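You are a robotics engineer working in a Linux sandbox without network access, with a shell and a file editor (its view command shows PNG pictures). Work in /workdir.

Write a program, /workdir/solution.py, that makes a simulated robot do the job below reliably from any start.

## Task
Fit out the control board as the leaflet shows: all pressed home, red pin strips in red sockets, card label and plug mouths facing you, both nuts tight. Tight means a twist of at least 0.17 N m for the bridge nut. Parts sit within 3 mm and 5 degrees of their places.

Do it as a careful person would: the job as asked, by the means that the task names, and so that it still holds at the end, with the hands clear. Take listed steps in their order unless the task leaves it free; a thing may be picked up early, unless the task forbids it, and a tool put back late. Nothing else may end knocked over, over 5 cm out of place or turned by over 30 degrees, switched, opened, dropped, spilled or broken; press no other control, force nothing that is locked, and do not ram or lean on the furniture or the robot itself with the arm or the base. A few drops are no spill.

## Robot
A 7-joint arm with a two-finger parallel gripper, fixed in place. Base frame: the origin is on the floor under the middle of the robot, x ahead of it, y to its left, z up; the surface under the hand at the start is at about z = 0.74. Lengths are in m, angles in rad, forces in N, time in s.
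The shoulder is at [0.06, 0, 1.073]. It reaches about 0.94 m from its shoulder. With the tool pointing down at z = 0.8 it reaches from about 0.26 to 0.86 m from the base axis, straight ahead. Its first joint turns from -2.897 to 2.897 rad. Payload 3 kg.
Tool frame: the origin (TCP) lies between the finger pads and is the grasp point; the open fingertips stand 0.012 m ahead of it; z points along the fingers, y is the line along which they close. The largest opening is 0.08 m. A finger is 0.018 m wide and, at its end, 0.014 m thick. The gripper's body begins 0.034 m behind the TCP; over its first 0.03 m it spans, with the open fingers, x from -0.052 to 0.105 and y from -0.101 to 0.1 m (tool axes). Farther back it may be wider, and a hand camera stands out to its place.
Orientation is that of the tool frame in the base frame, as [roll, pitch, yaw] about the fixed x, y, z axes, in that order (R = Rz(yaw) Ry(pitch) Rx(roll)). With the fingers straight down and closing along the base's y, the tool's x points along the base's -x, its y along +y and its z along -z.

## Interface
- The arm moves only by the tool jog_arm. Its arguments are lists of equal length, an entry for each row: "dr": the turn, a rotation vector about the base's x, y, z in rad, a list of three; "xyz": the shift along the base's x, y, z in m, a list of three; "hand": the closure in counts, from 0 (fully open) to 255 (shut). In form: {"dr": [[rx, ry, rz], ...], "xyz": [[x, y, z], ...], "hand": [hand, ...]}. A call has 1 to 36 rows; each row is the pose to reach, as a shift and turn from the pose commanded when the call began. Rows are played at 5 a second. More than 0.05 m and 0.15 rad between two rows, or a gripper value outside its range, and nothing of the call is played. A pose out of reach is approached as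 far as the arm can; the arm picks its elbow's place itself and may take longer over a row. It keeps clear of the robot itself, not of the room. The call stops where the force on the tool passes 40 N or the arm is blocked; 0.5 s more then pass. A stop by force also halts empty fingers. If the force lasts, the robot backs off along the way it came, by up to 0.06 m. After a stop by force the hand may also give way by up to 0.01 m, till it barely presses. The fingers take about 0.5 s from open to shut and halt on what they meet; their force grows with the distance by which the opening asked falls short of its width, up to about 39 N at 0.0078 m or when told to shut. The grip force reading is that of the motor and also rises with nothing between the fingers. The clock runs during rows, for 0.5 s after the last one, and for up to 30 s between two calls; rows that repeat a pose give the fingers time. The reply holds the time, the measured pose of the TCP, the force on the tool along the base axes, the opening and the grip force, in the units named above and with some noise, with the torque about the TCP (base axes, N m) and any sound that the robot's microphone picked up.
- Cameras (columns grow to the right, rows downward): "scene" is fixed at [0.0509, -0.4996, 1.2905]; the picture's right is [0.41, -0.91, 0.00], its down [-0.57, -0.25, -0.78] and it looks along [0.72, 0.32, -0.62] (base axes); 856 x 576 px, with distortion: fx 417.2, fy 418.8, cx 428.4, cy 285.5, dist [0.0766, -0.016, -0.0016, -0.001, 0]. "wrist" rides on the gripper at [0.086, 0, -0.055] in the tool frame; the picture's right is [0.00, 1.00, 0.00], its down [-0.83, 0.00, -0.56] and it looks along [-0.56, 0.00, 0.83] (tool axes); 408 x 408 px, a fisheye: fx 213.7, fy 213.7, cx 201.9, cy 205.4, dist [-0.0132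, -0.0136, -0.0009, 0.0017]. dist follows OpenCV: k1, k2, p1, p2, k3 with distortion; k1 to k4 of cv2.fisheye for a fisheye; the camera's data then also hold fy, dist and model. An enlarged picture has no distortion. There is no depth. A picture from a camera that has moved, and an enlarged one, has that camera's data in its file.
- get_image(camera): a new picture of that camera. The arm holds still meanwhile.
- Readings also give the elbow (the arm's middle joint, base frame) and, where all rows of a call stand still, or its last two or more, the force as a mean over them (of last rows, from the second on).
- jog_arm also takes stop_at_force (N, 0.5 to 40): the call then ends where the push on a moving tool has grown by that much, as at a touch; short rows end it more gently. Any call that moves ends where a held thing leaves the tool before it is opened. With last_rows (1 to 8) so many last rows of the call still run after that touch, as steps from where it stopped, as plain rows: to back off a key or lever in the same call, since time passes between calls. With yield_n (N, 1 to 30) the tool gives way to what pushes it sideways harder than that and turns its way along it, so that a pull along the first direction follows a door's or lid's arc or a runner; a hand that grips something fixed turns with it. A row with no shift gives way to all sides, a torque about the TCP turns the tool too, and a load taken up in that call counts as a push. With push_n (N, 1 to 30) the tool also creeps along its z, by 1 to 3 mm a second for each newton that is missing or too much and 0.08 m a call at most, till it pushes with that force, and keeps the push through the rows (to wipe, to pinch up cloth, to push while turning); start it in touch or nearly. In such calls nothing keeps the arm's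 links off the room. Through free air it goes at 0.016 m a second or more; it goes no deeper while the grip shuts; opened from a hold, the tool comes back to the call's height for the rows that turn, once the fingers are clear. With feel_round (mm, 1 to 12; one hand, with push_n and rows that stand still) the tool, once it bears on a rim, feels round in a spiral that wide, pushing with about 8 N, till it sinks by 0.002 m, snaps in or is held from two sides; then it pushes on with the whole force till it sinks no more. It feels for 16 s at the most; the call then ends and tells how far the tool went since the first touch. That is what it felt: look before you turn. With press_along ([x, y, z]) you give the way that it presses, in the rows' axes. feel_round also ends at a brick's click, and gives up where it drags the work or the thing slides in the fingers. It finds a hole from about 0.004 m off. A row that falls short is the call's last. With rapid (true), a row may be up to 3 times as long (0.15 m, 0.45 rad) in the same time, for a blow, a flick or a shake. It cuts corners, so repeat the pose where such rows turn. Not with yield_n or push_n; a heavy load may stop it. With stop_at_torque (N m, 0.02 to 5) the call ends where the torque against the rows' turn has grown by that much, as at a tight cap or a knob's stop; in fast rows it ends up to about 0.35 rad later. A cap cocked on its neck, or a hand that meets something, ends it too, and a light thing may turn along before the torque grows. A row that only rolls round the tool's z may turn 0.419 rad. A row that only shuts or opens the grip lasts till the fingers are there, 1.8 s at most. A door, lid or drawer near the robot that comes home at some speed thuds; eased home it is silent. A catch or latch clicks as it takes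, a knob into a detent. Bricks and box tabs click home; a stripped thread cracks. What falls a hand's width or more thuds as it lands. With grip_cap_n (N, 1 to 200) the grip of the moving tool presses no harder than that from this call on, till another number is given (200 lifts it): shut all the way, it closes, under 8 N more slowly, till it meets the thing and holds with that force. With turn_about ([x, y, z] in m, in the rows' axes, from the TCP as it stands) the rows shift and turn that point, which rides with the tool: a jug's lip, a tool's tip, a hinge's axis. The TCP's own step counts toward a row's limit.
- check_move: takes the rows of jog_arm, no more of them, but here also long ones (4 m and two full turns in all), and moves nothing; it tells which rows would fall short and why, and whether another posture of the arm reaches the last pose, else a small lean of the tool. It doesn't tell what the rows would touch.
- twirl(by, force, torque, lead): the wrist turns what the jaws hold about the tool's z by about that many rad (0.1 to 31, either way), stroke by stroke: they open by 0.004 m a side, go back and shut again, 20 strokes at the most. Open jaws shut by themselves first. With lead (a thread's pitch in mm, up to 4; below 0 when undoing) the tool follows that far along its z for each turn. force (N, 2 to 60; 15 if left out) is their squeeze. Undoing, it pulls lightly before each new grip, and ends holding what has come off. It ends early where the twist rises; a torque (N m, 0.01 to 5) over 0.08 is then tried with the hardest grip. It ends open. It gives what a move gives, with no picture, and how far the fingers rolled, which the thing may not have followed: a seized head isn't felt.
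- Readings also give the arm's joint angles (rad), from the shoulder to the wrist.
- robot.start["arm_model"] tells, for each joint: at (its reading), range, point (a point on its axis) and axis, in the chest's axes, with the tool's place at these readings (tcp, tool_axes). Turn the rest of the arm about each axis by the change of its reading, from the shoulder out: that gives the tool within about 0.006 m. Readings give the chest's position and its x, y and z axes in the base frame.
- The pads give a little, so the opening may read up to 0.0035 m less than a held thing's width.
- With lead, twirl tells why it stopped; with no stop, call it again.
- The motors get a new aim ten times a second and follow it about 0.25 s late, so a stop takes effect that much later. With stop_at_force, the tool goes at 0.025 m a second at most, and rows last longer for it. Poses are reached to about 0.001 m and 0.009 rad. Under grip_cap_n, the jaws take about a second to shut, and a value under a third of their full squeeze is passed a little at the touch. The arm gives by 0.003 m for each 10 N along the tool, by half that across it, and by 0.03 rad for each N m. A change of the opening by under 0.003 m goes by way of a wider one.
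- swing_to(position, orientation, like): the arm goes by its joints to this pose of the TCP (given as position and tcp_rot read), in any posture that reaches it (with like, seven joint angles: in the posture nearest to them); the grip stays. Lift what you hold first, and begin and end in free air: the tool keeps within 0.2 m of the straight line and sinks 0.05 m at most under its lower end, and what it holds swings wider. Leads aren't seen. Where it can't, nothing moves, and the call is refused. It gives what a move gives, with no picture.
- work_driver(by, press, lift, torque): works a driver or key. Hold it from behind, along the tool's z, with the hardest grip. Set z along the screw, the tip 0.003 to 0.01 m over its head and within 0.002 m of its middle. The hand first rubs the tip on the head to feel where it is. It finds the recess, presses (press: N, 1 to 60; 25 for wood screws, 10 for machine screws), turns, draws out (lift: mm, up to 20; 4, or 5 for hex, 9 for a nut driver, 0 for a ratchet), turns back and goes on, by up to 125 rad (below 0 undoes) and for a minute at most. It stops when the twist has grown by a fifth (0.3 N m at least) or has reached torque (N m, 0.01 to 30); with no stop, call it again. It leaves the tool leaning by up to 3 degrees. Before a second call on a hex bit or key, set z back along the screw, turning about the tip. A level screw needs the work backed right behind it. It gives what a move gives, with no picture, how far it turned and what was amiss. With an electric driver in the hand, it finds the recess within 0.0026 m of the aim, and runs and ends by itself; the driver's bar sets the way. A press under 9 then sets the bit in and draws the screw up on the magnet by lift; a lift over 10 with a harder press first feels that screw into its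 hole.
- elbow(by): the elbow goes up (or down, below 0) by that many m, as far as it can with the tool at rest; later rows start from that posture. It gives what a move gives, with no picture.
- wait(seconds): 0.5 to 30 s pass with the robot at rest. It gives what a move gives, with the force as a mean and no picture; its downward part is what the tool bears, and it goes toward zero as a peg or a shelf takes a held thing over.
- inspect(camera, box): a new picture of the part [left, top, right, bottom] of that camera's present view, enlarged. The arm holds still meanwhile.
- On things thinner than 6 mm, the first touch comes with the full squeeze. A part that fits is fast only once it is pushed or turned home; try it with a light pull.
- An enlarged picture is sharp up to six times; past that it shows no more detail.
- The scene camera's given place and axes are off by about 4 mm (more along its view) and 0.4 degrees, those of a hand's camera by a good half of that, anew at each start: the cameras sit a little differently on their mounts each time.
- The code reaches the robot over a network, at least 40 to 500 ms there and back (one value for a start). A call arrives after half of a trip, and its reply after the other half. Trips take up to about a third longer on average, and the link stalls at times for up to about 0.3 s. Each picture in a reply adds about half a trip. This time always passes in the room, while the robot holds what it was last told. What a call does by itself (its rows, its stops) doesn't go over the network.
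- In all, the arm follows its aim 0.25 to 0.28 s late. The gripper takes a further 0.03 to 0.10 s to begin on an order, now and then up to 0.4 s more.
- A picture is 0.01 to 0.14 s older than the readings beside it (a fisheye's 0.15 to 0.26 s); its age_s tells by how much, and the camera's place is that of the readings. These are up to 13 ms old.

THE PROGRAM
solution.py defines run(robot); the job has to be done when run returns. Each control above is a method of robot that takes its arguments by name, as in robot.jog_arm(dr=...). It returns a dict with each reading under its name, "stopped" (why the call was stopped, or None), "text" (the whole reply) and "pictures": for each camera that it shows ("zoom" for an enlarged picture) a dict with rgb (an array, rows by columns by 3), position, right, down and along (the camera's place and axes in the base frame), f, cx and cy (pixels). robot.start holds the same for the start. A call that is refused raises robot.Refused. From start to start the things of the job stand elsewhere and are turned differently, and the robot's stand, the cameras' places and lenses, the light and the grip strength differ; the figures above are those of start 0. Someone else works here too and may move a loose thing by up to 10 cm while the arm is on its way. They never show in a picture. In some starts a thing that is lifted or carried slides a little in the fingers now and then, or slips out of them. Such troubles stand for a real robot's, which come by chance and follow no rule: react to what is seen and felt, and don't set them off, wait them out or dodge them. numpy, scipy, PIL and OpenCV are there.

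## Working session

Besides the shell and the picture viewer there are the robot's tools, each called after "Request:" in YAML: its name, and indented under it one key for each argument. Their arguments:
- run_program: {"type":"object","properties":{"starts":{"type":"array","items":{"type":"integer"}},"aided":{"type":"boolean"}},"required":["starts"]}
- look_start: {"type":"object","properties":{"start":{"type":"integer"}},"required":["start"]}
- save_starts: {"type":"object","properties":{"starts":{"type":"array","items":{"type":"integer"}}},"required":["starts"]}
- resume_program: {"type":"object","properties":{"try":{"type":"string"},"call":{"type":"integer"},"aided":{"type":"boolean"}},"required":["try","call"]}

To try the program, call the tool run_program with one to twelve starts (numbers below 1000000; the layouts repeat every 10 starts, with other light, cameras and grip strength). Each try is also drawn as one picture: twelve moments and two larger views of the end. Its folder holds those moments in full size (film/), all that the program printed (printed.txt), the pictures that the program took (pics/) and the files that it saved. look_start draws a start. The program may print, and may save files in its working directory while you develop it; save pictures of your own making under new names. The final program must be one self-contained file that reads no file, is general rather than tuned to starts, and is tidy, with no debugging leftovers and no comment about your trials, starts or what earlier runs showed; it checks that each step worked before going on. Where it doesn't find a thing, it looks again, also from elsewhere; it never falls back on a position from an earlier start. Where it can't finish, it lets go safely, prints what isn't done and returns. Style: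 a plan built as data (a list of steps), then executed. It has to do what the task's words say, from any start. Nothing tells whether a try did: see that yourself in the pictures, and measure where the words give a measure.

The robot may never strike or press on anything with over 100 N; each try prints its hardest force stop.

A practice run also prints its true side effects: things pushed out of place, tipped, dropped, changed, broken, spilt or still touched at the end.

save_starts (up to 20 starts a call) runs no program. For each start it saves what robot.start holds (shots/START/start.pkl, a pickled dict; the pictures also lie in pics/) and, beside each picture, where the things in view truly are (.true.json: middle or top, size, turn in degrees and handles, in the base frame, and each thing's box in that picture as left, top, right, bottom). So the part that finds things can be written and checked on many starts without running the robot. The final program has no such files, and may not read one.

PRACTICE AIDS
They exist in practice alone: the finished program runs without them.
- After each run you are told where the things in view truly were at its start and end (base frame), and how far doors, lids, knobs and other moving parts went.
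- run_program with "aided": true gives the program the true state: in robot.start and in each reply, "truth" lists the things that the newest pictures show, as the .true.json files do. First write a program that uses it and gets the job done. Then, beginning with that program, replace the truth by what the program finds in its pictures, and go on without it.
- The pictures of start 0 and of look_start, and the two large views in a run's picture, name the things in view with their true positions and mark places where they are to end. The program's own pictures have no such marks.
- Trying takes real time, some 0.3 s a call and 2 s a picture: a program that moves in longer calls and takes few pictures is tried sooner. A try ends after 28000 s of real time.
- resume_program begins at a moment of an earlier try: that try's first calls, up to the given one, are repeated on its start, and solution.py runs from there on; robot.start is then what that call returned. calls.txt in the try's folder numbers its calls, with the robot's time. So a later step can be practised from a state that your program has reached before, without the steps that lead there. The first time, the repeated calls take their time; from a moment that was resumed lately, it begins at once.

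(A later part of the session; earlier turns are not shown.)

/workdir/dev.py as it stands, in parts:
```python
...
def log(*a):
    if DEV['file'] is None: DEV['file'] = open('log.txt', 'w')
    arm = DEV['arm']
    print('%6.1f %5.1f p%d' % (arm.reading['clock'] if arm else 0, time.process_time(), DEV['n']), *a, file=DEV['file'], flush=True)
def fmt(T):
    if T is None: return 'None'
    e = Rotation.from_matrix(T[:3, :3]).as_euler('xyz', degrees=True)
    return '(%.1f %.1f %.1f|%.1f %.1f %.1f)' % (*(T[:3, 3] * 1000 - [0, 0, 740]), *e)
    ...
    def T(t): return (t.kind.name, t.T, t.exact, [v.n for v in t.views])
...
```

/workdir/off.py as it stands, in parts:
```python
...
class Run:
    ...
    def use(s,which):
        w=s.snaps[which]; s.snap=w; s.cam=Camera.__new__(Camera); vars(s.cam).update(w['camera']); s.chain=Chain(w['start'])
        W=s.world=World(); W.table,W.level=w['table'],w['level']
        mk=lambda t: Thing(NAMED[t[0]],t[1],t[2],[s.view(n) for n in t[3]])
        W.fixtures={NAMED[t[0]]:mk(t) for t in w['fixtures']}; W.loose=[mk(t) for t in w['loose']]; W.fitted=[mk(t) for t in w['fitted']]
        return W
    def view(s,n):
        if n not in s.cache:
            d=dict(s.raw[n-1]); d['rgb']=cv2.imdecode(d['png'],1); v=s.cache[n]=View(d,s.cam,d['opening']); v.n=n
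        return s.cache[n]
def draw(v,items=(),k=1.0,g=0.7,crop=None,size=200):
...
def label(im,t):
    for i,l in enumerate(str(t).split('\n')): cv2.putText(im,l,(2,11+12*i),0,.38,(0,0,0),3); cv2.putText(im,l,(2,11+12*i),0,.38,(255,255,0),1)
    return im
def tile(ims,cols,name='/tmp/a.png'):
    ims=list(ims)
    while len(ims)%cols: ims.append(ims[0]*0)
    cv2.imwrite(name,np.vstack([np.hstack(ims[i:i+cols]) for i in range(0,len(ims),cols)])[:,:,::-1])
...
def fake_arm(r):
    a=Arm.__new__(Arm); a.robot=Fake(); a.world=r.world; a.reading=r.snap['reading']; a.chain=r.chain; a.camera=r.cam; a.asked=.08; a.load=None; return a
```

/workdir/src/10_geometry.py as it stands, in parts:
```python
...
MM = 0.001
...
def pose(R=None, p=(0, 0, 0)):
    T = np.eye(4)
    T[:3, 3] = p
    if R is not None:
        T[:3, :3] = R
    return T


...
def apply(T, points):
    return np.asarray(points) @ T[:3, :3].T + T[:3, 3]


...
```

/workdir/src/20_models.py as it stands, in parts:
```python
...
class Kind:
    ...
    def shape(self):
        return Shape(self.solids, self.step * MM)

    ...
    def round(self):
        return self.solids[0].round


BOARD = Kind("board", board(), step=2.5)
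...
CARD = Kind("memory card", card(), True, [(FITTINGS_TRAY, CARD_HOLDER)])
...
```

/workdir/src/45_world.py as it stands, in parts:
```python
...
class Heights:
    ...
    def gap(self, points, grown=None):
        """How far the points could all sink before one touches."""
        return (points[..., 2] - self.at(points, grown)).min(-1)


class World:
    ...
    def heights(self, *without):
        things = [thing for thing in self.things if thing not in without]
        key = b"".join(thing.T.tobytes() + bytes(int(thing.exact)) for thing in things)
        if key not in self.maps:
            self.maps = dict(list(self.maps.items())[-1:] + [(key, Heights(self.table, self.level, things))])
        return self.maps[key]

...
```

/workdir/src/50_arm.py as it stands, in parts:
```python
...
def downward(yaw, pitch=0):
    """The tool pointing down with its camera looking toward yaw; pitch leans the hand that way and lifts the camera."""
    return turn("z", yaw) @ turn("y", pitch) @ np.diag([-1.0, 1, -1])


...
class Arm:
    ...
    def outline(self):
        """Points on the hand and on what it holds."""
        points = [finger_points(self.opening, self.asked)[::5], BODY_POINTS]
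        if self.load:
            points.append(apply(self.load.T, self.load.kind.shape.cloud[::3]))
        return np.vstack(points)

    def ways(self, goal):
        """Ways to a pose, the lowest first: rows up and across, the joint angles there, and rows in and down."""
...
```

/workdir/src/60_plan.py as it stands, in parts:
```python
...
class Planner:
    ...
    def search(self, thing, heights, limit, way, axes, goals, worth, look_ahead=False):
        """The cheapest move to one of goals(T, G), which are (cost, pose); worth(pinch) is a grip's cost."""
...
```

```bash
cd /workdir; cat src/10_geometry.py | sed -n 1,272p
```

```text
"""Fits out the control board as its leaflet shows.

The job is a list of steps (PLAN). Things are found with the wrist camera by fitting box models of the kit to
enlarged pictures; grasps and paths are checked against a height map of everything seen.
"""
import itertools
from contextlib import suppress
from dataclasses import dataclass, field
from functools import cached_property, lru_cache

import cv2
import numpy as np
from scipy import sparse
from scipy.optimize import differential_evolution
from scipy.spatial import ConvexHull
from scipy.spatial.transform import Rotation

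cv2.setNumThreads(1)

MM = 0.001
UP = np.array([0.0, 0.0, 1.0])
SIDES = (-1, 1)


class Trouble(Exception):
    """A step went wrong in a way that a fresh look may mend."""


# ---------------------------------------------------------------- rigid motions

def pose(R=None, p=(0, 0, 0)):
    T = np.eye(4)
    T[:3, 3] = p
    if R is not None:
        T[:3, :3] = R
    return T


def turn(axis, degrees):
    i, j = {"x": (1, 2), "y": (2, 0), "z": (0, 1)}[axis]
    R, angle = np.eye(3), np.radians(degrees)
    R[i, i] = R[j, j] = np.cos(angle)
    R[j, i], R[i, j] = np.sin(angle), -np.sin(angle)
    return R


def inverse(T):
    return pose(T[:3, :3].T, -T[:3, :3].T @ T[:3, 3])


def apply(T, points):
    return np.asarray(points) @ T[:3, :3].T + T[:3, 3]


def shifted(T, by):
    return pose(T[:3, :3], T[:3, 3] + by)


def turned(T, R, about):
    return pose(R @ T[:3, :3], about + R @ (T[:3, 3] - about))


def norm(v):
    return np.sqrt(np.einsum("...i,...i", v, v))


def unit(v):
    return v / (norm(v)[..., None] + 1e-12)


def rotvec(R):
    return cv2.Rodrigues(np.ascontiguousarray(R, float))[0].ravel()


def rotmat(v):
    return cv2.Rodrigues(np.asarray(v, float))[0]


def degrees_between(a, b):
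    return np.degrees(np.arccos(np.clip(unit(a) @ unit(b), -1, 1)))


def degrees_apart(A, B):
    return np.degrees(np.arccos(np.clip(((A[:3, :3] * B[:3, :3]).sum() - 1) / 2, -1, 1)))


def least_turn(a, b):
    return rotmat(unit(np.cross(a, b)) * np.radians(degrees_between(a, b)))


def heading(v):
    return np.degrees(np.arctan2(v[1], v[0]))


def bearing(degrees):
    return turn("z", degrees)[:, 0]


def wrapped(degrees, period=360):
    return (degrees + period / 2) % period - period / 2


def ramp(x, zero, one):
    return np.clip((x - zero) / (one - zero), 0, 1)


def blend(A, B, share):
    R = rotmat(share * rotvec(B[:3, :3] @ A[:3, :3].T)) @ A[:3, :3]
    return pose(R, A[:3, 3] + share * (B[:3, 3] - A[:3, 3]))


# ---------------------------------------------------------------- shapes

COLOURS = ["blue", "purple", "red", "green", "yellow", "orange", "black", "white", "grey", "metal", "wood", "any"]


@dataclass
class Solid:
    """A box or an upright cylinder; flat ones are prints."""
    colour: str
    lo: np.ndarray
    hi: np.ndarray
    bevel: float = 0.0
    round: bool = False

    @cached_property
    def corners(self):
        if not self.round:
            return np.array(list(itertools.product(*zip(self.lo, self.hi))))
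        middle, radius = (self.lo + self.hi) / 2 * [1, 1, 0], (self.hi[0] - self.lo[0]) / 2
        return np.array([middle + radius * bearing(a) + z * UP
                         for a in range(0, 360, 30) for z in (self.lo[2], self.hi[2])])


def box(colour, x, y, wide, deep, z0, z1, bevel=0.0):
    return Solid(colour, np.array([x - wide / 2, y - deep / 2, z0]) * MM,
                 np.array([x + wide / 2, y + deep / 2, z1]) * MM, bevel * MM)


def disc(colour, x, y, diameter, z0, z1):
    solid = box(colour, x, y, diameter, diameter, z0, z1)
    solid.round = True
    return solid


def spaced(a, b, step):
    n = max(1, round((b - a) / step))
    return a + (np.arange(n) + 0.5) * (b - a) / n


def box_edges(solid, step):
    """Rows of: point on the bevel's axis, tangent, and the normals of the two faces that meet there."""
    lo, hi, eye = solid.lo + solid.bevel, solid.hi - solid.bevel, np.eye(3)
    for a in range(3):
        b, c = (a + 1) % 3, (a + 2) % 3
        if hi[a] - lo[a] < 0.9 * MM:
            continue
        for sb, sc, t in itertools.product(SIDES, SIDES, spaced(lo[a], hi[a], step)):
            if hi[2] == lo[2] and (eye[b] * sb + eye[c] * sc)[2] < 0:
                continue
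            p = np.where(eye[b] * sb + eye[c] * sc > 0, hi, lo)
            p[a] = t
            yield p, eye[a], eye[b] * sb, eye[c] * sc


def disc_edges(solid, step):
    middle, radius = (solid.lo + solid.hi) / 2, (solid.hi[0] - solid.lo[0]) / 2
    n = int(np.clip(2 * np.pi * radius / step, 12, 48))
    for angle in np.arange(n) * 360 / n:
        out, along = bearing(angle), bearing(angle + 90)
        rim = middle * [1, 1, 0] + radius * out
        yield rim + UP * solid.hi[2], along, out, UP
        if solid.hi[2] - solid.lo[2] > 0.9 * MM:
            yield rim + UP * solid.lo[2], along, out, -UP
            for z in spaced(solid.lo[2], solid.hi[2], step):
                yield rim + UP * z, UP, bearing(angle - 180 / n), bearing(angle + 180 / n)


def surface(solid, step):
    """Rows of: point on the surface, normal times the area it stands for."""
    middle, half = (solid.lo + solid.hi) / 2, (solid.hi - solid.lo) / 2
    for a, side in itertools.product(range(3), SIDES):
        b, c = (a + 1) % 3, (a + 2) % 3
        if min(half[b], half[c]) < 0.3 * MM:
            continue
        grid = list(itertools.product(spaced(-half[b], half[b], step), spaced(-half[c], half[c], step)))
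        for u, v in grid:
            d, normal = np.zeros(3), np.eye(3)[a] * side
            d[[a, b, c]] = side * half[a], u, v
            if solid.round and a < 2:
                normal = unit(d * [1, 1, 0])
                d = normal * half[0] + UP * d[2]
            if not solid.round or np.hypot(d[0], d[1]) <= half[0] * 1.001:
                yield middle + d, normal * 4 * half[b] * half[c] / len(grid)


def shell(solid, step):
    """Points all over a solid, its edges and corners included."""
    axes = [np.linspace(a, b, int(np.ceil((b - a) / step)) + 1) for a, b in zip(solid.lo, solid.hi)]
    points = np.stack(np.meshgrid(*axes), -1).reshape(-1, 3)
    points = points[((points == solid.lo) | (points == solid.hi)).any(1)]
    if solid.round:
        out = (points - (solid.lo + solid.hi) / 2) * [1, 1, 0]
        points = points - out + unit(out) * np.abs(out).max(1, keepdims=True)
    return points


def blocked(points, eye, lo, hi):
    """Which points are hidden from the eye by one of the boxes lo..hi."""
    if not len(points) or not len(lo):
        return np.zeros(len(points), bool)
    ray = eye - points
    rate = (1 / np.where(np.abs(ray) < 1e-9, 1e-9, ray)).astype(np.float32)
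    start = points.astype(np.float32)
    enter, leave = np.zeros((len(points), len(lo)), np.float32), np.ones((len(points), len(lo)), np.float32)
    for k in range(3):
        a = (lo[:, k].astype(np.float32) - start[:, k, None]) * rate[:, k, None]
        b = (hi[:, k].astype(np.float32) - start[:, k, None]) * rate[:, k, None]
        enter, leave = np.maximum(enter, np.minimum(a, b)), np.minimum(leave, np.maximum(a, b))
    return (enter < leave).any(axis=1)


class Shape:
    """Solids in one frame, with sample points on their edges and faces."""

    def __init__(self, solids, step):
        self.solids, self.step = solids, step
        self.corners = np.vstack([s.corners for s in solids])
        self.middle = (self.corners.min(0) + self.corners.max(0)) / 2
        self.radius = norm(self.corners - self.middle).max()
        thick = [s for s in solids if (s.hi - s.lo > 0.5 * MM).all()]
        inset = [np.r_[(s.hi - s.lo)[:2] * 0.146, 0] if s.round else np.full(3, 0.3 * s.bevel) for s in thick]
        inset = np.array(inset) + 0.05 * MM
        self.core = np.array([s.lo for s in thick]) + inset, np.array([s.hi for s in thick]) - inset
        edges = [list((disc_edges if s.round else box_edges)(s, step)) for s in solids]
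        owner = np.repeat(np.arange(len(solids)), [len(e) for e in edges])
        self.edge, self.tangent, self.normal_a, self.normal_b = np.array(sum(edges, [])).transpose(1, 0, 2)
        self.bevel = np.array([s.bevel for s in solids])[owner, None]
        self.smooth = (self.normal_a * self.normal_b).sum(1) > 0.5
        self.fine = np.array([np.sort(s.hi - s.lo)[1] < MM for s in solids])[owner]
        faces = [list(surface(s, 1.3 * step)) for s in solids]
        self.skin_colour = np.repeat([COLOURS.index(s.colour) for s in solids], [len(f) for f in faces])
        self.skin, self.skin_area = np.array(sum(faces, [])).transpose(1, 0, 2)
        for k, solid in enumerate(solids):
            if (solid.hi - solid.lo).min() < 0.5 * MM:
                under = ((self.skin > solid.lo - 0.2 * MM) & (self.skin < solid.hi + 0.2 * MM)).all(1)
                self.skin_colour[under] = COLOURS.index(solid.colour)

    @cached_property
    def cloud(self):
        return np.vstack([shell(s, self.step) for s in self.solids])

    def edges_seen(self, eye, among=True):
        """The edge samples that show from the eye (in the shape's frame): indices, places and worth."""
        ray = eye - self.edge
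        a, b = (self.normal_a * ray).sum(1) > 0, (self.normal_b * ray).sum(1) > 0
        index = np.flatnonzero(np.where(self.smooth, a != b, a | b) & among)
        crease = unit(self.normal_a[index] + self.normal_b[index])
        across = np.cross(self.tangent[index], unit(ray[index]))
        side = unit(across) * np.sign((across * crease).sum(1))[:, None]
        rim = (a != b)[index]
        points = self.edge[index] + self.bevel[index] * np.where(rim[:, None], side, crease)
        worth = norm(across) * np.where(rim, 1, 0.6) * np.where(self.fine[index], 0.4, 1)
        clear = ~blocked(points, eye, *self.core)
        return index[clear], points[clear], worth[clear]

    def skin_seen(self, eye, among=True):
        """The face samples that show from the eye: indices and the areas that they cover in its view."""
        area = (self.skin_area * unit(eye - self.skin)).sum(1)
        index = np.flatnonzero((area > 0.12 * norm(self.skin_area)) & among)
        index = index[~blocked(self.skin[index] + 0.1 * MM * unit(self.skin_area[index]), eye, *self.core)]
        return index, area[index]
```

```bash
cd /workdir; python /tmp/calls.py 031_start28 2855 2870 | cut -c1-200; python /tmp/calls.py 031_start28 3015 3045 | cut -c1-200; cat > /tmp/nw.py <<'E'
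exec(open('/workdir/off.py').read())
r=Run('031_start28'); k=next(i for i,s in enumerate(r.snaps) if s['clock']>3000); W=r.use(k); print(W.table, r.snap['clock']); a=fake_arm(r); a.aim=a.T; print(fmt(a.T), a.q)
for g in ((0.47,-0.344),(0.47,0.484)):
  goal=pose(downward(0),(*g,W.level+0.36)); H=W.heights(); pts=a.outline()
  for w in a.ways(goal): print(g,[int(H.gap(apply(T,pts),H.wide)*1000) for T in w[3]])
E
python /tmp/nw.py
```

```text
1122 2858.5 twirl by=25 force=15 torque=0.25 lead=1 -> [674. -13.4 65.3] [-180 0 50] F[0.07, -0.08, 0.06] o37.1 g0 
1123 2859.7 jog_a n3 d[0. 0. 0.] r0 h137 -> [674. -13.4 65.3] [-180 0 50] F[-0.08, 0.16, -0.04] o37.1 g0 
1124 2862.3 jog_a n10 d[ 0. 0. 30.] r0 h137 -> [673.7 -13.1 94.9] [-180 0 50] F[0.1, 0.24, 0.02] o37.1 g0 
1125 2864.3 jog_a n3 d[0. 0. 0.] r0 h0 -> [673.8 -13.1 94.8] [-180 0 50] F[0.04, 0.09, 0.13] o80.1 g0 
1126 2866.9 jog_a n10 d[ 0. 0. 30.] r0 h0 -> [673.6 -13.6 124.8] [-180 0 50] F[0.29, -0.04, -0.42] o80.1 g0 
1235 3021.1 jog_a n13 d[ 86.6 -315.2 -190.2] r0 h0 -> [695.6 112.5 170.6] [ 180 0 -180] F[0.1, 0.2, 0.6] o80.1 g0 
1236 3022.3 jog_a n3 d[ 0. 0. -7.6] r0 h0 -> [696.1 112.4 162.9] [-180 0 -180] F[0.05, 0.07, 0.19] o80.1 g0 
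1239 3025.1 jog_a n9 d[ -44. -198.8 7.3] r0 h0 -> [652.2 -87.1 169.7] [ 180 0 -180] F[-0.1, 1.0, 0.1] o80.1 g0 
1240 3026.2 jog_a n3 d[ 0. 0. -7.6] r0 h0 -> [652.3 -85.9 162.2] [-180 0 -180] F[0.11, 0.12, -0.2] o80.1 g0 
1243 3035.1 jog_a n3 d[0. 0. 0.] r0 h0 -> [652.4 -86. 162.3] [-180 0 -180] F[-0.07, -0.16, 0.11] o80.1 g0 
1244 3037.7 jog_a n10 d[ 0. 0. 30.] r0 h0 -> [652.4 -86.2 192.2] [-180 0 -180] F[0.01, 0.05, 0.08] o80.1 g0 
1245 3039.3 jog_a n3 d[0. 0. 0.] r0 h0 -> [652.4 -86.2 192.2] [-180 0 -180] F[0.1, 0.05, -0.18] o80.1 g0 
1246 3041.8 jog_a n10 d[ 0. 0. 30.] r0 h0 -> [652. -85.6 222.5] [-180 0 -180] F[-0.36, 0.01, -0.18] o80.1 g0 
[[ 1.02299985 -0.585     ]
 [ 0.234      -0.585     ]
 [ 0.234       0.77399984]
 [ 1.02299985  0.77399984]] 3026.2
(652.3 -85.9 162.2|-179.9 0.0 -179.9) [ 0.023  0.375 -0.171  2.033  0.091  0.74  -0.206]
(0.47, -0.344) [125, 125, 164, 190, 197, 216, 238, 259, 278, 308, 327, 346, 346]
(0.47, -0.344) [125, 125, 164, 190, 197, 216, 238, 259, 278, 308, 327, 346, 346]
(0.47, -0.344) [125, 140, 128, 145, 156, 179, 203, 227, 251, 274, 298, 322, 346, 346, 346, 346]
(0.47, -0.344) [175, 175, 211, 233, 236, 255, 279, 289, 315, 330, 346, 346]
(0.47, -0.344) [175, 175, 211, 233, 236, 255, 279, 289, 315, 330, 346, 346]
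(0.47, -0.344) [175, 190, 178, 195, 206, 223, 241, 258, 276, 293, 311, 328, 346, 346, 346, 346]
(0.47, -0.344) [245, 245, 273, 287, 283, 294, 311, 312, 330, 338, 346, 346]
(0.47, -0.344) [245, 245, 273, 287, 283, 294, 311, 312, 330, 338, 346, 346]
(0.47, -0.344) [245, 260, 248, 265, 276, 286, 296, 306, 316, 326, 336, 346, 346, 346, 346]
(0.47, -0.344) [315, 315, 335, 342, 330, 333, 335, 335, 346, 346, 346]
(0.47, -0.344) [315, 315, 335, 342, 330, 333, 335, 335, 346, 346, 346]
(0.47, -0.344) [315, 330, 318, 335, 346, 346, 346, 346, 346, 346, 346, 346, 346, 346, 346]
(0.47, 0.484) [125, 125, 121, 167, 176, 168, 179, 184, 203, 235, 247, 264, 276, 298, 310, 322, 334, 346, 346]
(0.47, 0.484) [125, 125, 124, 155, 165, 152, 179, 184, 223, 235, 252, 264, 286, 298, 310, 322, 334, 346, 346]
(0.47, 0.484) [125, 140, 128, 145, 156, 171, 187, 203, 219, 235, 251, 267, 282, 298, 314, 330, 346, 346, 346, 346, 346, 346]
(0.47, 0.484) [175, 175, 168, 211, 216, 206, 213, 215, 231, 260, 269, 283, 291, 311, 319, 328, 337, 346, 346]
(0.47, 0.484) [175, 175, 171, 212, 191, 192, 216, 219, 255, 270, 279, 299, 308, 318, 327, 336, 346, 346]
(0.47, 0.484) [175, 190, 178, 195, 206, 217, 229, 241, 252, 264, 276, 287, 299, 311, 322, 334, 346, 346, 346, 346, 346, 346]
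(0.47, 0.484) [245, 245, 233, 272, 273, 258, 261, 259, 270, 295, 299, 309, 313, 328, 333, 337, 341, 346, 346]
(0.47, 0.484) [245, 245, 236, 273, 247, 243, 263, 261, 293, 302, 307, 322, 327, 332, 336, 341, 346, 346]
(0.47, 0.484) [245, 260, 248, 265, 276, 281, 287, 293, 299, 305, 311, 317, 322, 328, 334, 340, 346, 346, 346, 346, 346, 346]
(0.47, 0.484) [315, 315, 299, 334, 330, 310, 303, 303, 329, 330, 335, 335, 346, 346, 346, 346, 346, 346]
(0.47, 0.484) [315, 315, 302, 334, 303, 294, 309, 303, 330, 335, 335, 346, 346, 346, 346, 346, 346, 346]
(0.47, 0.484) [315, 330, 318, 335, 346, 346, 346, 346, 346, 346, 346, 346, 346, 346, 346, 346, 346, 346, 346, 346, 346]
```

```bash
cd /workdir; python - <<'E'
import re,glob,numpy as np,collections
S=collections.defaultdict(list)
for f in sorted(glob.glob('runs/031_start*/log.txt')):
    L=open(f).read().split('\n'); step=''
    for l in L:
        if '=== STEP' in l: step=l.split('STEP')[1].strip()
        m=re.search(r' load (s.*?) dinf \[(.*?)\] (ADOPTED)? ?TRUE (.*?) d\[(.*?)\] dyaw (\S+) tilt (\S+)',l)
        if m:
            d=np.array(m[5].split(),float); z=float(m[2].split()[2])
            if np.abs(d).max()>15: continue
            k=step.split(' ',1)[1]; S[k.split()[-1]].append((z,*d))
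            if (m[3] and 'fuse' not in step) or np.abs(d).max()>1.55 or float(m[7].split('/')[0])>3.5: print(f[9:16],l[:7],step,m[1],m[2],m[3],d,m[6],m[7])
for k,v in S.items(): v=np.array(v); print(k,len(v),v.mean(0).round(2),v.std(0).round(2))
E
grep -hE "FITTED" runs/031_start*/log.txt | python -c "
import sys,re,numpy as np,collections
S=collections.defaultdict(list)
for l in sys.stdin:
    m=re.search(r'FITTED (.*?) (True|False) (.*?) dinf (\[.*?\]) TRUE (.*?) d\[(.*?)\] dyaw (\S+) tilt (\S+)/',l)
    if not m: print(l[:150]); continue
    d=np.array(m[6].split(),float)
    if m[2]=='False': print(l[:170].strip())
    if np.abs(d).max()<15: S[m[1].split()[-1]].append((*d,float(m[8]),abs((float(m[7])+90)%180-90)))
for k,v in S.items(): v=np.array(v); print(k,len(v),'max',np.abs(v).max(0),'mean',v.mean(0).round(1))
"; grep -c "fast?" runs/031_start*/log.txt; grep -h " top False" runs/031_start*/log.txt | wc -l; grep -h "feel\|fast? True" runs/031_start*/log.txt | cut -c1-150
```

```text
start20  496.8  2 blue driver s39 e0.47 c0.84 l157 -0.01  0.   -3.54 ADOPTED [-0.2  0.1 -8.6] -0 1/0
start25 1694.6  9 plug s97 e0.84 c0.97 l76 -0.01  0.    1.73 ADOPTED [ 0.7 -0.3 -0.1] 0 1/0
start25 1713.2  9 plug s83 e0.66 c0.96 l76  0.    0.   -0.22 None [ 1.4 -0.1 -2. ] 0 1/0
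start27  418.2  1 blue driver s131 e0.96 c1.00 l158 -0.    0.    0.35 None [-0.7 -0.2  1.9] -0 5/0
start29 1134.2  6 red fuse s4 e0.57 c0.40 l74  0.   -0.03 21.77 ADOPTED [-0.8  1.7 -1.6] -179 2/0
driver 49 [ 0.18 -0.07  0.13  0.01] [0.78 0.57 0.31 1.35]
fuse 56 [ 3.59 -0.    0.2   0.09] [6.75 0.39 0.68 0.54]
plug 26 [ 0.39  0.27 -0.05 -0.03] [0.66 0.58 0.3  0.54]
module 7 [ 0.24 -0.07  0.26  0.23] [0.68 0.61 0.22 0.41]
relay 7 [ 0.26 -0.11  0.07 -0.11] [0.45 0.48 0.38 0.24]
bridge 7 [-0.21 -0.01  0.03  0.29] [0.35 0.58 0.33 0.33]
2886.6 378.4 p315 FITTED memory card False s321 e0.85 c0.81 l445 dinf [86.9 -3.6 11.8|-2.8 2.8 2.6] TRUE gold stepper d d[-13.1  41.8  -2.7] dyaw -0 tilt 1/0 z[14. 36.]
2914.9 379.1 p318 FITTED memory card False s314 e0.84 c0.82 l437 dinf [86.8 -3.4 12.3|-2.3 2.3 2.3] TRUE gold stepper d d[-13.1  41.8  -2.7] dyaw -0 tilt 1/0 z[14. 36.]
2944.4 379.7 p321 FITTED memory card False s318 e0.85 c0.83 l432 dinf [86.6 -3.3 12.1|-2.6 2.9 2.8] TRUE gold stepper d d[-13.1  41.8  -2.7] dyaw -0 tilt 1/0 z[14. 36.]
1751.8 213.4 p206 FITTED plug False s380 e0.91 c0.94 l333 dinf [-89.5 -46.5 12.6|-3.4 -0.9 0.3] TRUE terminal plug d[-0.1  0.1 -0.5] dyaw 0 tilt 0/0 z[13. 36.]
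1782.0 213.9 p209 FITTED plug False s387 e0.91 c0.94 l348 dinf [-89.5 -46.5 12.8|-3.4 -1.0 -0.4] TRUE terminal plug d[-0.1  0.1 -0.5] dyaw 0 tilt 0/0 z[13. 36.]
1812.2 214.5 p212 FITTED plug False s386 e0.91 c0.94 l348 dinf [-89.6 -46.6 12.8|-4.0 -0.7 0.1] TRUE terminal plug d[-0.1  0.1 -0.5] dyaw 0 tilt 1/0 z[13. 36.]
1875.0 215.8 p217 FITTED plug False s395 e0.93 c0.94 l354 dinf [-55.7 -46.1 12.9|-2.7 -0.7 -1.1] TRUE terminal plug d[-0.1  0.3 -0.5] dyaw 0 tilt 1/0 z[13. 36.]
1904.8 216.4 p220 FITTED plug False s403 e0.93 c0.94 l367 dinf [-55.6 -46.1 12.8|-2.8 -0.6 -1.3] TRUE terminal plug d[-0.1  0.3 -0.5] dyaw 0 tilt 1/0 z[13. 36.]
1934.7 217.0 p223 FITTED plug False s388 e0.91 c0.94 l354 dinf [-55.8 -46.4 12.9|-3.3 -0.4 -1.0] TRUE terminal plug d[-0.1  0.3 -0.5] dyaw 0 tilt 0/0 z[13. 36.]
2070.6 222.4 p232 FITTED plug False s389 e0.91 c0.94 l354 dinf [-21.7 -46.4 13.0|-3.4 -0.7 -0.5] TRUE terminal plug d[-0.1  0.6 -0.5] dyaw 0 tilt 0/0 z[13. 36.]
2101.0 223.0 p235 FITTED plug False s383 e0.89 c0.94 l354 dinf [-21.7 -46.3 13.1|-3.5 -0.8 -0.4] TRUE terminal plug d[-0.1  0.6 -0.5] dyaw 0 tilt 1/0 z[13. 36.]
2281.4 237.2 p248 FITTED memory card False s285 e0.83 c0.82 l357 dinf [86.2 -2.5 12.7|-0.5 4.6 4.5] TRUE gold stepper d d[-13.1  42.1  -2.7] dyaw 0 tilt 0/0 z[14. 36.]
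2309.1 238.0 p251 FITTED memory card False s288 e0.83 c0.83 l357 dinf [86.3 -2.3 12.6|-0.6 4.2 4.0] TRUE gold stepper d d[-13.1  42.1  -2.7] dyaw 0 tilt 0/0 z[14. 36.]
2336.9 238.6 p254 FITTED memory card False s285 e0.83 c0.82 l357 dinf [86.2 -2.3 12.5|-0.5 4.9 4.4] TRUE gold stepper d d[-13.1  42.1  -2.7] dyaw 0 tilt 0/0 z[14. 36.]
2492.3 330.5 p340 FITTED memory card False s284 e0.82 c0.80 l398 dinf [86.1 -3.6 12.6|-2.9 4.2 3.2] TRUE gold stepper d d[-12.5  42.   -2.8] dyaw 0 tilt 1/0 z[14. 36.]
2519.2 331.3 p343 FITTED memory card False s318 e0.85 c0.85 l400 dinf [86.8 -3.4 12.1|-3.1 3.3 3.2] TRUE gold stepper d d[-12.5  42.   -2.8] dyaw 0 tilt 1/0 z[14. 36.]
2546.3 332.0 p346 FITTED memory card False s297 e0.84 c0.84 l377 dinf [86.5 -3.2 12.0|-2.4 3.9 3.6] TRUE gold stepper d d[-12.5  42.   -2.8] dyaw 0 tilt 1/0 z[14. 36.]
1694.5 222.6 p210 FITTED memory card False s337 e0.87 c0.83 l448 dinf [87.0 -3.6 12.6|-2.1 2.1 2.5] TRUE gold stepper d d[-13.1  42.1  -2.6] dyaw -0 tilt 0/0 z[14. 36.]
1718.9 223.2 p213 FITTED memory card False s345 e0.88 c0.83 l454 dinf [87.2 -3.8 12.3|-2.5 2.1 2.3] TRUE gold stepper d d[-13.1  42.1  -2.6] dyaw -0 tilt 0/0 z[14. 36.]
1742.5 223.8 p216 FITTED memory card False s313 e0.84 c0.78 l462 dinf [86.8 -3.9 12.5|-2.3 2.5 2.4] TRUE gold stepper d d[-13.1  42.1  -2.6] dyaw -0 tilt 0/0 z[14. 36.]
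driver 47 max [1.2 0.8 0.4 1.  1. ] mean [-0.1 -0.2 -0.3  0.7  0.1]
fuse 21 max [0.8 0.7 0.4 1.  1. ] mean [-0.1  0.1  0.3  0.4  0.1]
plug 30 max [0.9 0.8 0.6 1.  1. ] mean [-0.   0.2 -0.5  0.2  0.1]
module 7 max [0.7 0.4 0.6 1.  0. ] mean [ 0.   0.1 -0.3  0.9  0. ]
relay 7 max [0.6 0.5 0.1 0.  0. ] mean [ 0.1  0.1 -0.   0.   0. ]
bridge 7 max [1.1 1.  0.5 0.  1. ] mean [-0.1  0.2  0.4  0.   0.3]
runs/031_start20/log.txt:0
runs/031_start21/log.txt:3
runs/031_start24/log.txt:0
runs/031_start25/log.txt:3
runs/031_start26/log.txt:3
runs/031_start27/log.txt:0
runs/031_start28/log.txt:0
runs/031_start29/log.txt:10
0
```

```bash
cd /workdir; cat > /tmp/cv.py <<'E'
exec(open('/workdir/off.py').read())
ims=[]
for d,ns in (('031_start21',(313,314,315)),('031_start25',(246,247,248)),('031_start28',(208,209,210))):
  for dd in ('031_start21','031_start24','031_start25','031_start26','031_start27','031_start28','031_start20'):
    pass
import re
for d in ('031_start20','031_start21','031_start25','031_start27','031_start28'):
    L=[l for l in open('/workdir/runs/%s/log.txt'%d) if 'FITTED memory card' in l]; print(d,len(L),L[0][:110])
    n=int(re.search(r' p(\d+)',L[0])[1]); r=Run(d); W=r.world; c=next(t for t in W.fitted if t.kind is CARD)
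    k=max(i for i,s in enumerate(r.snaps) if s['clock']<float(L[0].split()[0])); W=r.use(k); T=W.fixtures[BOARD].T@pose(p=np.array([88,-2,11.8])*MM)
    if 'False' in L[0]: ims+=[label(draw(r.view(m),[(CARD.shape,T)],crop=(apply(T,CARD.shape.middle),.03),size=300),d[-2:]+' %d'%m) for m in (n-2,n-1,n)]
tile(ims,6 if len(ims)>9 else 3)
E
python /tmp/cv.py; sed -n '/^def edge_terms/,$p' src/30_view.py
```

```text
031_start20 1 2235.1 325.0 p255 FITTED memory card True s81 e0.91 c0.65 l165 dinf [87.9 -3.3 12.4|-2.1 0.4 1.5] TRUE gold st
031_start21 3 2886.6 378.4 p315 FITTED memory card False s321 e0.85 c0.81 l445 dinf [86.9 -3.6 11.8|-2.8 2.8 2.6] TRUE gold 
031_start25 3 2281.4 237.2 p248 FITTED memory card False s285 e0.83 c0.82 l357 dinf [86.2 -2.5 12.7|-0.5 4.6 4.5] TRUE gold 
031_start27 1 2071.1 256.7 p303 FITTED memory card True s392 e0.98 c0.94 l366 dinf [87.8 -2.3 11.5|-0.7 -0.1 -1.6] TRUE gold
031_start28 3 1694.5 222.6 p210 FITTED memory card False s337 e0.87 c0.83 l448 dinf [87.0 -3.6 12.6|-2.1 2.1 2.5] TRUE gold 
def edge_terms(shape, T, view, spread, screens=()):
    """Linearised edge errors: points, pixels per metre, offsets in pixels and robust weights."""
    points, uv, normal, rate, worth = outline(shape, T, view, screens)
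    if not len(points):
        return points, rate, np.zeros(0), np.zeros(0)
    spread = max(1.2, spread * view.scale(points.mean(0)))
    offset, clear = view.edge_offsets(uv, normal, spread)
    return points, rate, offset, worth * clear / (1 + (offset / (1.2 * spread)) ** 2)


def stepped(T, about, step):
    return shifted(turned(T, rotmat(step[:3]), about), step[3:6])


def fit(shape, T, views, spreads, give=FREE, axes=np.eye(3), screens=(), anchor=None):
    """Move a shape onto the edges in the views. Springs tie it to the anchor: give is their play in turn and shift."""
    anchor = T if anchor is None else anchor
    frame = np.kron(np.eye(2), axes)
    spring = frame @ np.diag(1 / np.asarray(give) ** 2) @ frame.T
    for spread in spreads:
        middle = apply(T, shape.middle)
        stretch = np.r_[rotvec(T[:3, :3] @ anchor[:3, :3].T), middle - apply(anchor, shape.middle)]
        normal, pull = spring.copy(), -spring @ stretch
        for view in views:
            points, rate, offset, weight = edge_terms(shape, T, view, spread, screens)
            J = np.c_[np.cross(points - middle, rate), rate]
            normal, pull = normal + J.T @ (J * weight[:, None]), pull + J.T @ (weight * offset)
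        T = stepped(T, middle, np.linalg.solve(normal, pull))
    return T


def fit_camera(camera, shape, T, views, spreads):
    """Fit the camera's mounting errors along with the place of a shape that stands on the table."""
    spring = np.diag(1 / np.r_[ON_TABLE, [0.003] * 3, [0.002] * 3, 0.003] ** 2)
    for spread in spreads:
        middle = apply(T, shape.middle)
        normal, pull = spring.copy(), -spring @ np.r_[np.zeros(6), camera.error]
        for view in views:
            points, rate, offset, weight = edge_terms(shape, T, view, spread)
            q, a = (points - view.eye) @ view.frame[:3, :3], rate @ view.frame[:3, :3]
            J = np.c_[np.cross(points - middle, rate), rate, -np.cross(q, a), -a, (a * q)[:, :2].sum(1)]
            normal, pull = normal + J.T @ (J * weight[:, None]), pull + J.T @ (weight * offset)
        step = np.linalg.solve(normal, pull)
        T, camera.error = stepped(T, middle, step[:6]), camera.error + step[6:]
        for view in views:
            view.correct()
    return T


EDGE_PAR, AREA_WORTH = 0.45, 0.5


@dataclass
class Match:
    """How well a shape at a pose agrees with some views."""
    T: np.ndarray
    score: float    # grows with all that it explains, in mm of edge
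    edges: float    # share of its edges that were found
    colour: float   # share of its faces that have the right colour
    length: float   # mm of edge that were in view
    views: int
    lead: float = np.inf    # of its score over that of the pose turned back to front

    @property
    def fair(self):
        return self.edges > 0.45 and self.colour > 0.4 and self.score > 12 * self.views

    @property
    def good(self):
        return self.fair and self.edges > 0.75 and self.length > 60 and self.lead > 20


def match(shape, T, views, screens=()):
    length = found = area = right = 1e-9
    for view in views:
        points, uv, normal, _, worth = outline(shape, T, view, screens)
        if not len(points):
            continue
        worth = worth * shape.step / MM
        length += worth.sum()
        found += worth @ view.edge_match(uv, normal, max(0.7, 0.25 * MM * view.scale(points.mean(0))))
        skin = apply(T, shape.skin)
        telling = view.inside(skin) & (shape.skin_colour != COLOURS.index("any"))
        index, size = shape.skin_seen(apply(inverse(T), view.eye), telling)
        seen = view.shows(skin[index], screens)
        index, size = index[seen], size[seen] / MM ** 2
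        area += size.sum()
        right += size @ view.colours(skin[index])[np.arange(len(index)), shape.skin_colour[index]] / 255
    score = found - EDGE_PAR * length + AREA_WORTH * (right - area / 2)
    return Match(T, score, found / length, right / area, length, len(views))


# ---------------------------------------------------------------- searching for a part in any attitude

CELL, SPAN, SHIFT, BINS, SPINS = 1.2 * MM, 19, 9, 8, 30
SIDE = 2 * SPAN + 1
SHIFTS = np.array([s for s in itertools.product(range(-SHIFT, SHIFT + 1), repeat=2) if sum(s) % 2 == 0 and np.hypot(*s) < SHIFT + 1])


def sphere(n):
    z, angle = 1 - (2 * np.arange(n) + 1) / n, np.arange(n) * np.pi * (3 - np.sqrt(5))
    return np.c_[np.sqrt(1 - z * z) * np.cos(angle), np.sqrt(1 - z * z) * np.sin(angle), z]


def facing(along):
    """Camera axes (right, down, along) that look along a direction."""
    right = unit(np.cross(along, UP if abs(along[2]) < 0.99 else np.array([1.0, 0, 0])))
    return np.c_[right, np.cross(along, right), along]


LOOKS = np.array([facing(d) for d in sphere(220)])
ATTITUDES = np.array([look @ turn("z", 360 * k / SPINS) for look in LOOKS for k in range(SPINS)])


def nearest_attitude(frames):
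    look = (frames[:, :, 2] @ LOOKS[:, :, 2].T).argmax(1)
    spin = np.arctan2((frames[:, :, 0] * LOOKS[look, :, 1]).sum(1), (frames[:, :, 0] * LOOKS[look, :, 0]).sum(1))
    return look * SPINS + np.round(spin * SPINS / (2 * np.pi)).astype(int) % SPINS


def thinned(weight, n):
    """Indices of n samples drawn evenly by weight, and the weight that each then stands for."""
    return np.searchsorted(np.cumsum(weight), (np.arange(n) + 0.5) / n * weight.sum()), weight.sum() / n


class Sketches:
    """A shape's edges and colours from all ATTITUDES, as rows of a matrix over the cells of a Patch."""

    def __init__(self, shape, edges=56, faces=40):
        cells, weights = [], []
        for k, look in enumerate(LOOKS):
            eye, frames = shape.middle - 0.25 * look[:, 2], ATTITUDES[k * SPINS:(k + 1) * SPINS, :, :2]
            index, points, worth = shape.edges_seen(eye)
            pick, length = thinned(worth * shape.step / MM, edges)
            tangent = shape.tangent[index[pick]] @ frames
            channel = np.round(np.arctan2(tangent[..., 0], -tangent[..., 1]) * BINS / np.pi).astype(int) % BINS
            index, area = shape.skin_seen(eye)
            spot, area = thinned(area / MM ** 2, faces)
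            channel = np.c_[channel, np.tile(BINS + shape.skin_colour[index[spot]], (SPINS, 1))]
            at = (np.r_[points[pick], shape.skin[index[spot]]] - shape.middle) @ frames / CELL
            at = np.clip(np.round(at).astype(int), -SPAN, SPAN) + SPAN
            cells.append((channel * SIDE + at[..., 1]) * SIDE + at[..., 0])
            weights.append(np.tile(np.r_[np.full(edges, length), np.full(faces, AREA_WORTH * area)], SPINS))
        cells = np.vstack(cells).astype(np.int32)
        self.matrix = sparse.csr_matrix(
            (np.concatenate(weights).astype(np.float32), cells.ravel(), np.arange(len(cells) + 1) * cells.shape[1]),
            shape=(len(cells), (BINS + len(COLOURS)) * SIDE * SIDE))


class Patch:
    """The surroundings of a point in a view: what each cell says for an edge of each direction, and for each colour."""

    def __init__(self, view, point):
        self.eye, self.point, self.axes = view.eye, point, facing(unit(point - view.eye))
        n = SIDE + 2 * SHIFT

        def spots(per_cell):
            t = (np.arange(n * per_cell) - (n * per_cell - 1) / 2) * CELL / per_cell
            return point + np.stack(np.meshgrid(t, t), -1) @ self.axes[:, :2].T

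        def shrunk(image, per_cell):
            return cv2.resize(image, (n * per_cell, n * per_cell), interpolation=cv2.INTER_AREA)

        rgb = shrunk(sample(view.rgb, view.pixels(spots(6))), 3)
        level = cv2.GaussianBlur(np.log(rgb.astype(np.float32) + 25), (0, 0), 0.7)
        gy, gx = np.gradient(level, axis=(0, 1))
        maps = []
        for angle in np.arange(BINS) * np.pi / BINS:
            c, s = np.float32(np.cos(angle)), np.float32(np.sin(angle))
            clear = np.maximum(norm(c * gx + s * gy) - norm(c * gy - s * gx), 0)
            clear = cv2.dilate(clear ** 2 / (clear ** 2 + 0.035 ** 2), np.ones((3, 3)))
            maps.append(shrunk(cv2.GaussianBlur(clear, (0, 0), 1.2), 1) - 0.35)
        colours = colour_maps(rgb, view.camera.cast, view.usual)
        maps += [shrunk(colours[..., k].astype(np.float32), 1) / 255 - 0.5 for k in range(len(COLOURS))]
        maps = np.array(maps) * view.shows(spots(1).reshape(-1, 3)).reshape(n, n)
        self.colours = maps[BINS:]
        windows = np.lib.stride_tricks.sliding_window_view(maps, (2 * SHIFT + 1,) * 2, axis=(1, 2))
        self.windows = np.ascontiguousarray(windows[..., SHIFTS[:, 1] + SHIFT, SHIFTS[:, 0] + SHIFT]).reshape(-1, len(SHIFTS))

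    def area(self, colour):
        """The mm squared that have a colour, near the middle."""
        return (self.colours[COLOURS.index(colour), 14:-14, 14:-14] > 0.1).sum() * (CELL / MM) ** 2

    def rate(self, sketches):
        """Each sketch's best score, and the ray on which the shape's middle then lies."""
        scores = sketches.matrix @ self.windows
        at = self.point + SHIFTS[scores.argmax(1)] * CELL @ self.axes[:, :2].T
        return scores.max(1), unit(at - self.eye)


def alike(kind, A, B, degrees):
    """Whether two attitudes of a kind differ by less than that, front and back being taken as the same."""
    if kind.round:
        return degrees_between(A[:3, 2], B[:3, 2]) < degrees
    return min(degrees_apart(A, B), degrees_apart(A, B[:3, :3] * [-1, -1, 1])) < degrees


def guesses(kind, patches, floor, count):
    """A kind's likeliest upright pose and a few others, with their scores; floor is the height that it may rest on."""
    rated = [patch.rate(kind.sketches) for patch in patches]
    turns = patches[0].axes @ ATTITUDES.transpose(0, 2, 1)
    picks = [nearest_attitude(turns.transpose(0, 2, 1) @ patch.axes) for patch in patches]
    total = sum(scores[pick] + 15 * (turns[:, 2, 2] > 0.97) for (scores, _), pick in zip(rated, picks))
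    found, upright = [], np.argmax(total - 1e3 * (turns[:, 2, 2] < 0.97))
    for k in [upright, *np.argsort(-total)[:400]]:
        R = least_turn(turns[k, :, 2], UP) @ turns[k] if k == upright else turns[k]
        if any(alike(kind, R, T, 22) for T, _ in found):
            continue
        height = floor - ((kind.shape.corners - kind.shape.middle) @ R[2]).min()
        normal, pull = 0.05 * np.outer(UP, UP), 0.05 * height * UP
        for patch, (_, rays), pick in zip(patches, rated, picks):
            across = np.eye(3) - np.outer(rays[pick[k]], rays[pick[k]])
            normal, pull = normal + across, pull + across @ patch.eye
        found.append((pose(R, np.linalg.solve(normal, pull) - R @ kind.shape.middle), total[k]))
        if len(found) > count:
            break
    return found


def reversed_pose(T):
    return T @ pose(turn("z", 180))


def polished(shape, T, views, screens, give=FREE):
    for _ in range(4):
        before, T = T, fit(shape, T, views, np.r_[ROUGH[4:], FINE], give, screens=screens)
        if norm(apply(T, shape.corners) - apply(before, shape.corners)).max() < 0.25 * MM:
            break
    return T


def best_match(kind, starts, views, screens, bonus=lambda T: 0):
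    """Refine each starting pose and keep the one that explains the views best, the right way round."""
    def either_way(T):
        poses = (T, reversed_pose(T)) if kind.handed else (T,)
        best, *others = sorted((match(kind.shape, P, views, screens) for P in poses), key=lambda m: -m.score)
        best.lead = best.score - others[0].score if others else np.inf
        best.score += bonus(T)
        return best

    rough = sorted((either_way(fit(kind.shape, T, views, ROUGH, screens=screens)) for T in starts),
                   key=lambda m: -m.score)
    close = [m for m in rough[:2] if m.score > 0.6 * rough[0].score > 0 and m.edges > 0.3]
    best = max([either_way(polished(kind.shape, m.T, views, screens)) for m in close] or rough, key=lambda m: m.score)
    if close and best.T[2, 2] > 0.96:
        level = turned(best.T, least_turn(best.T[:3, 2], UP), apply(best.T, kind.shape.middle))
        best = max(best, either_way(polished(kind.shape, level, views, screens, UPRIGHT)), key=lambda m: m.score)
    return best
```

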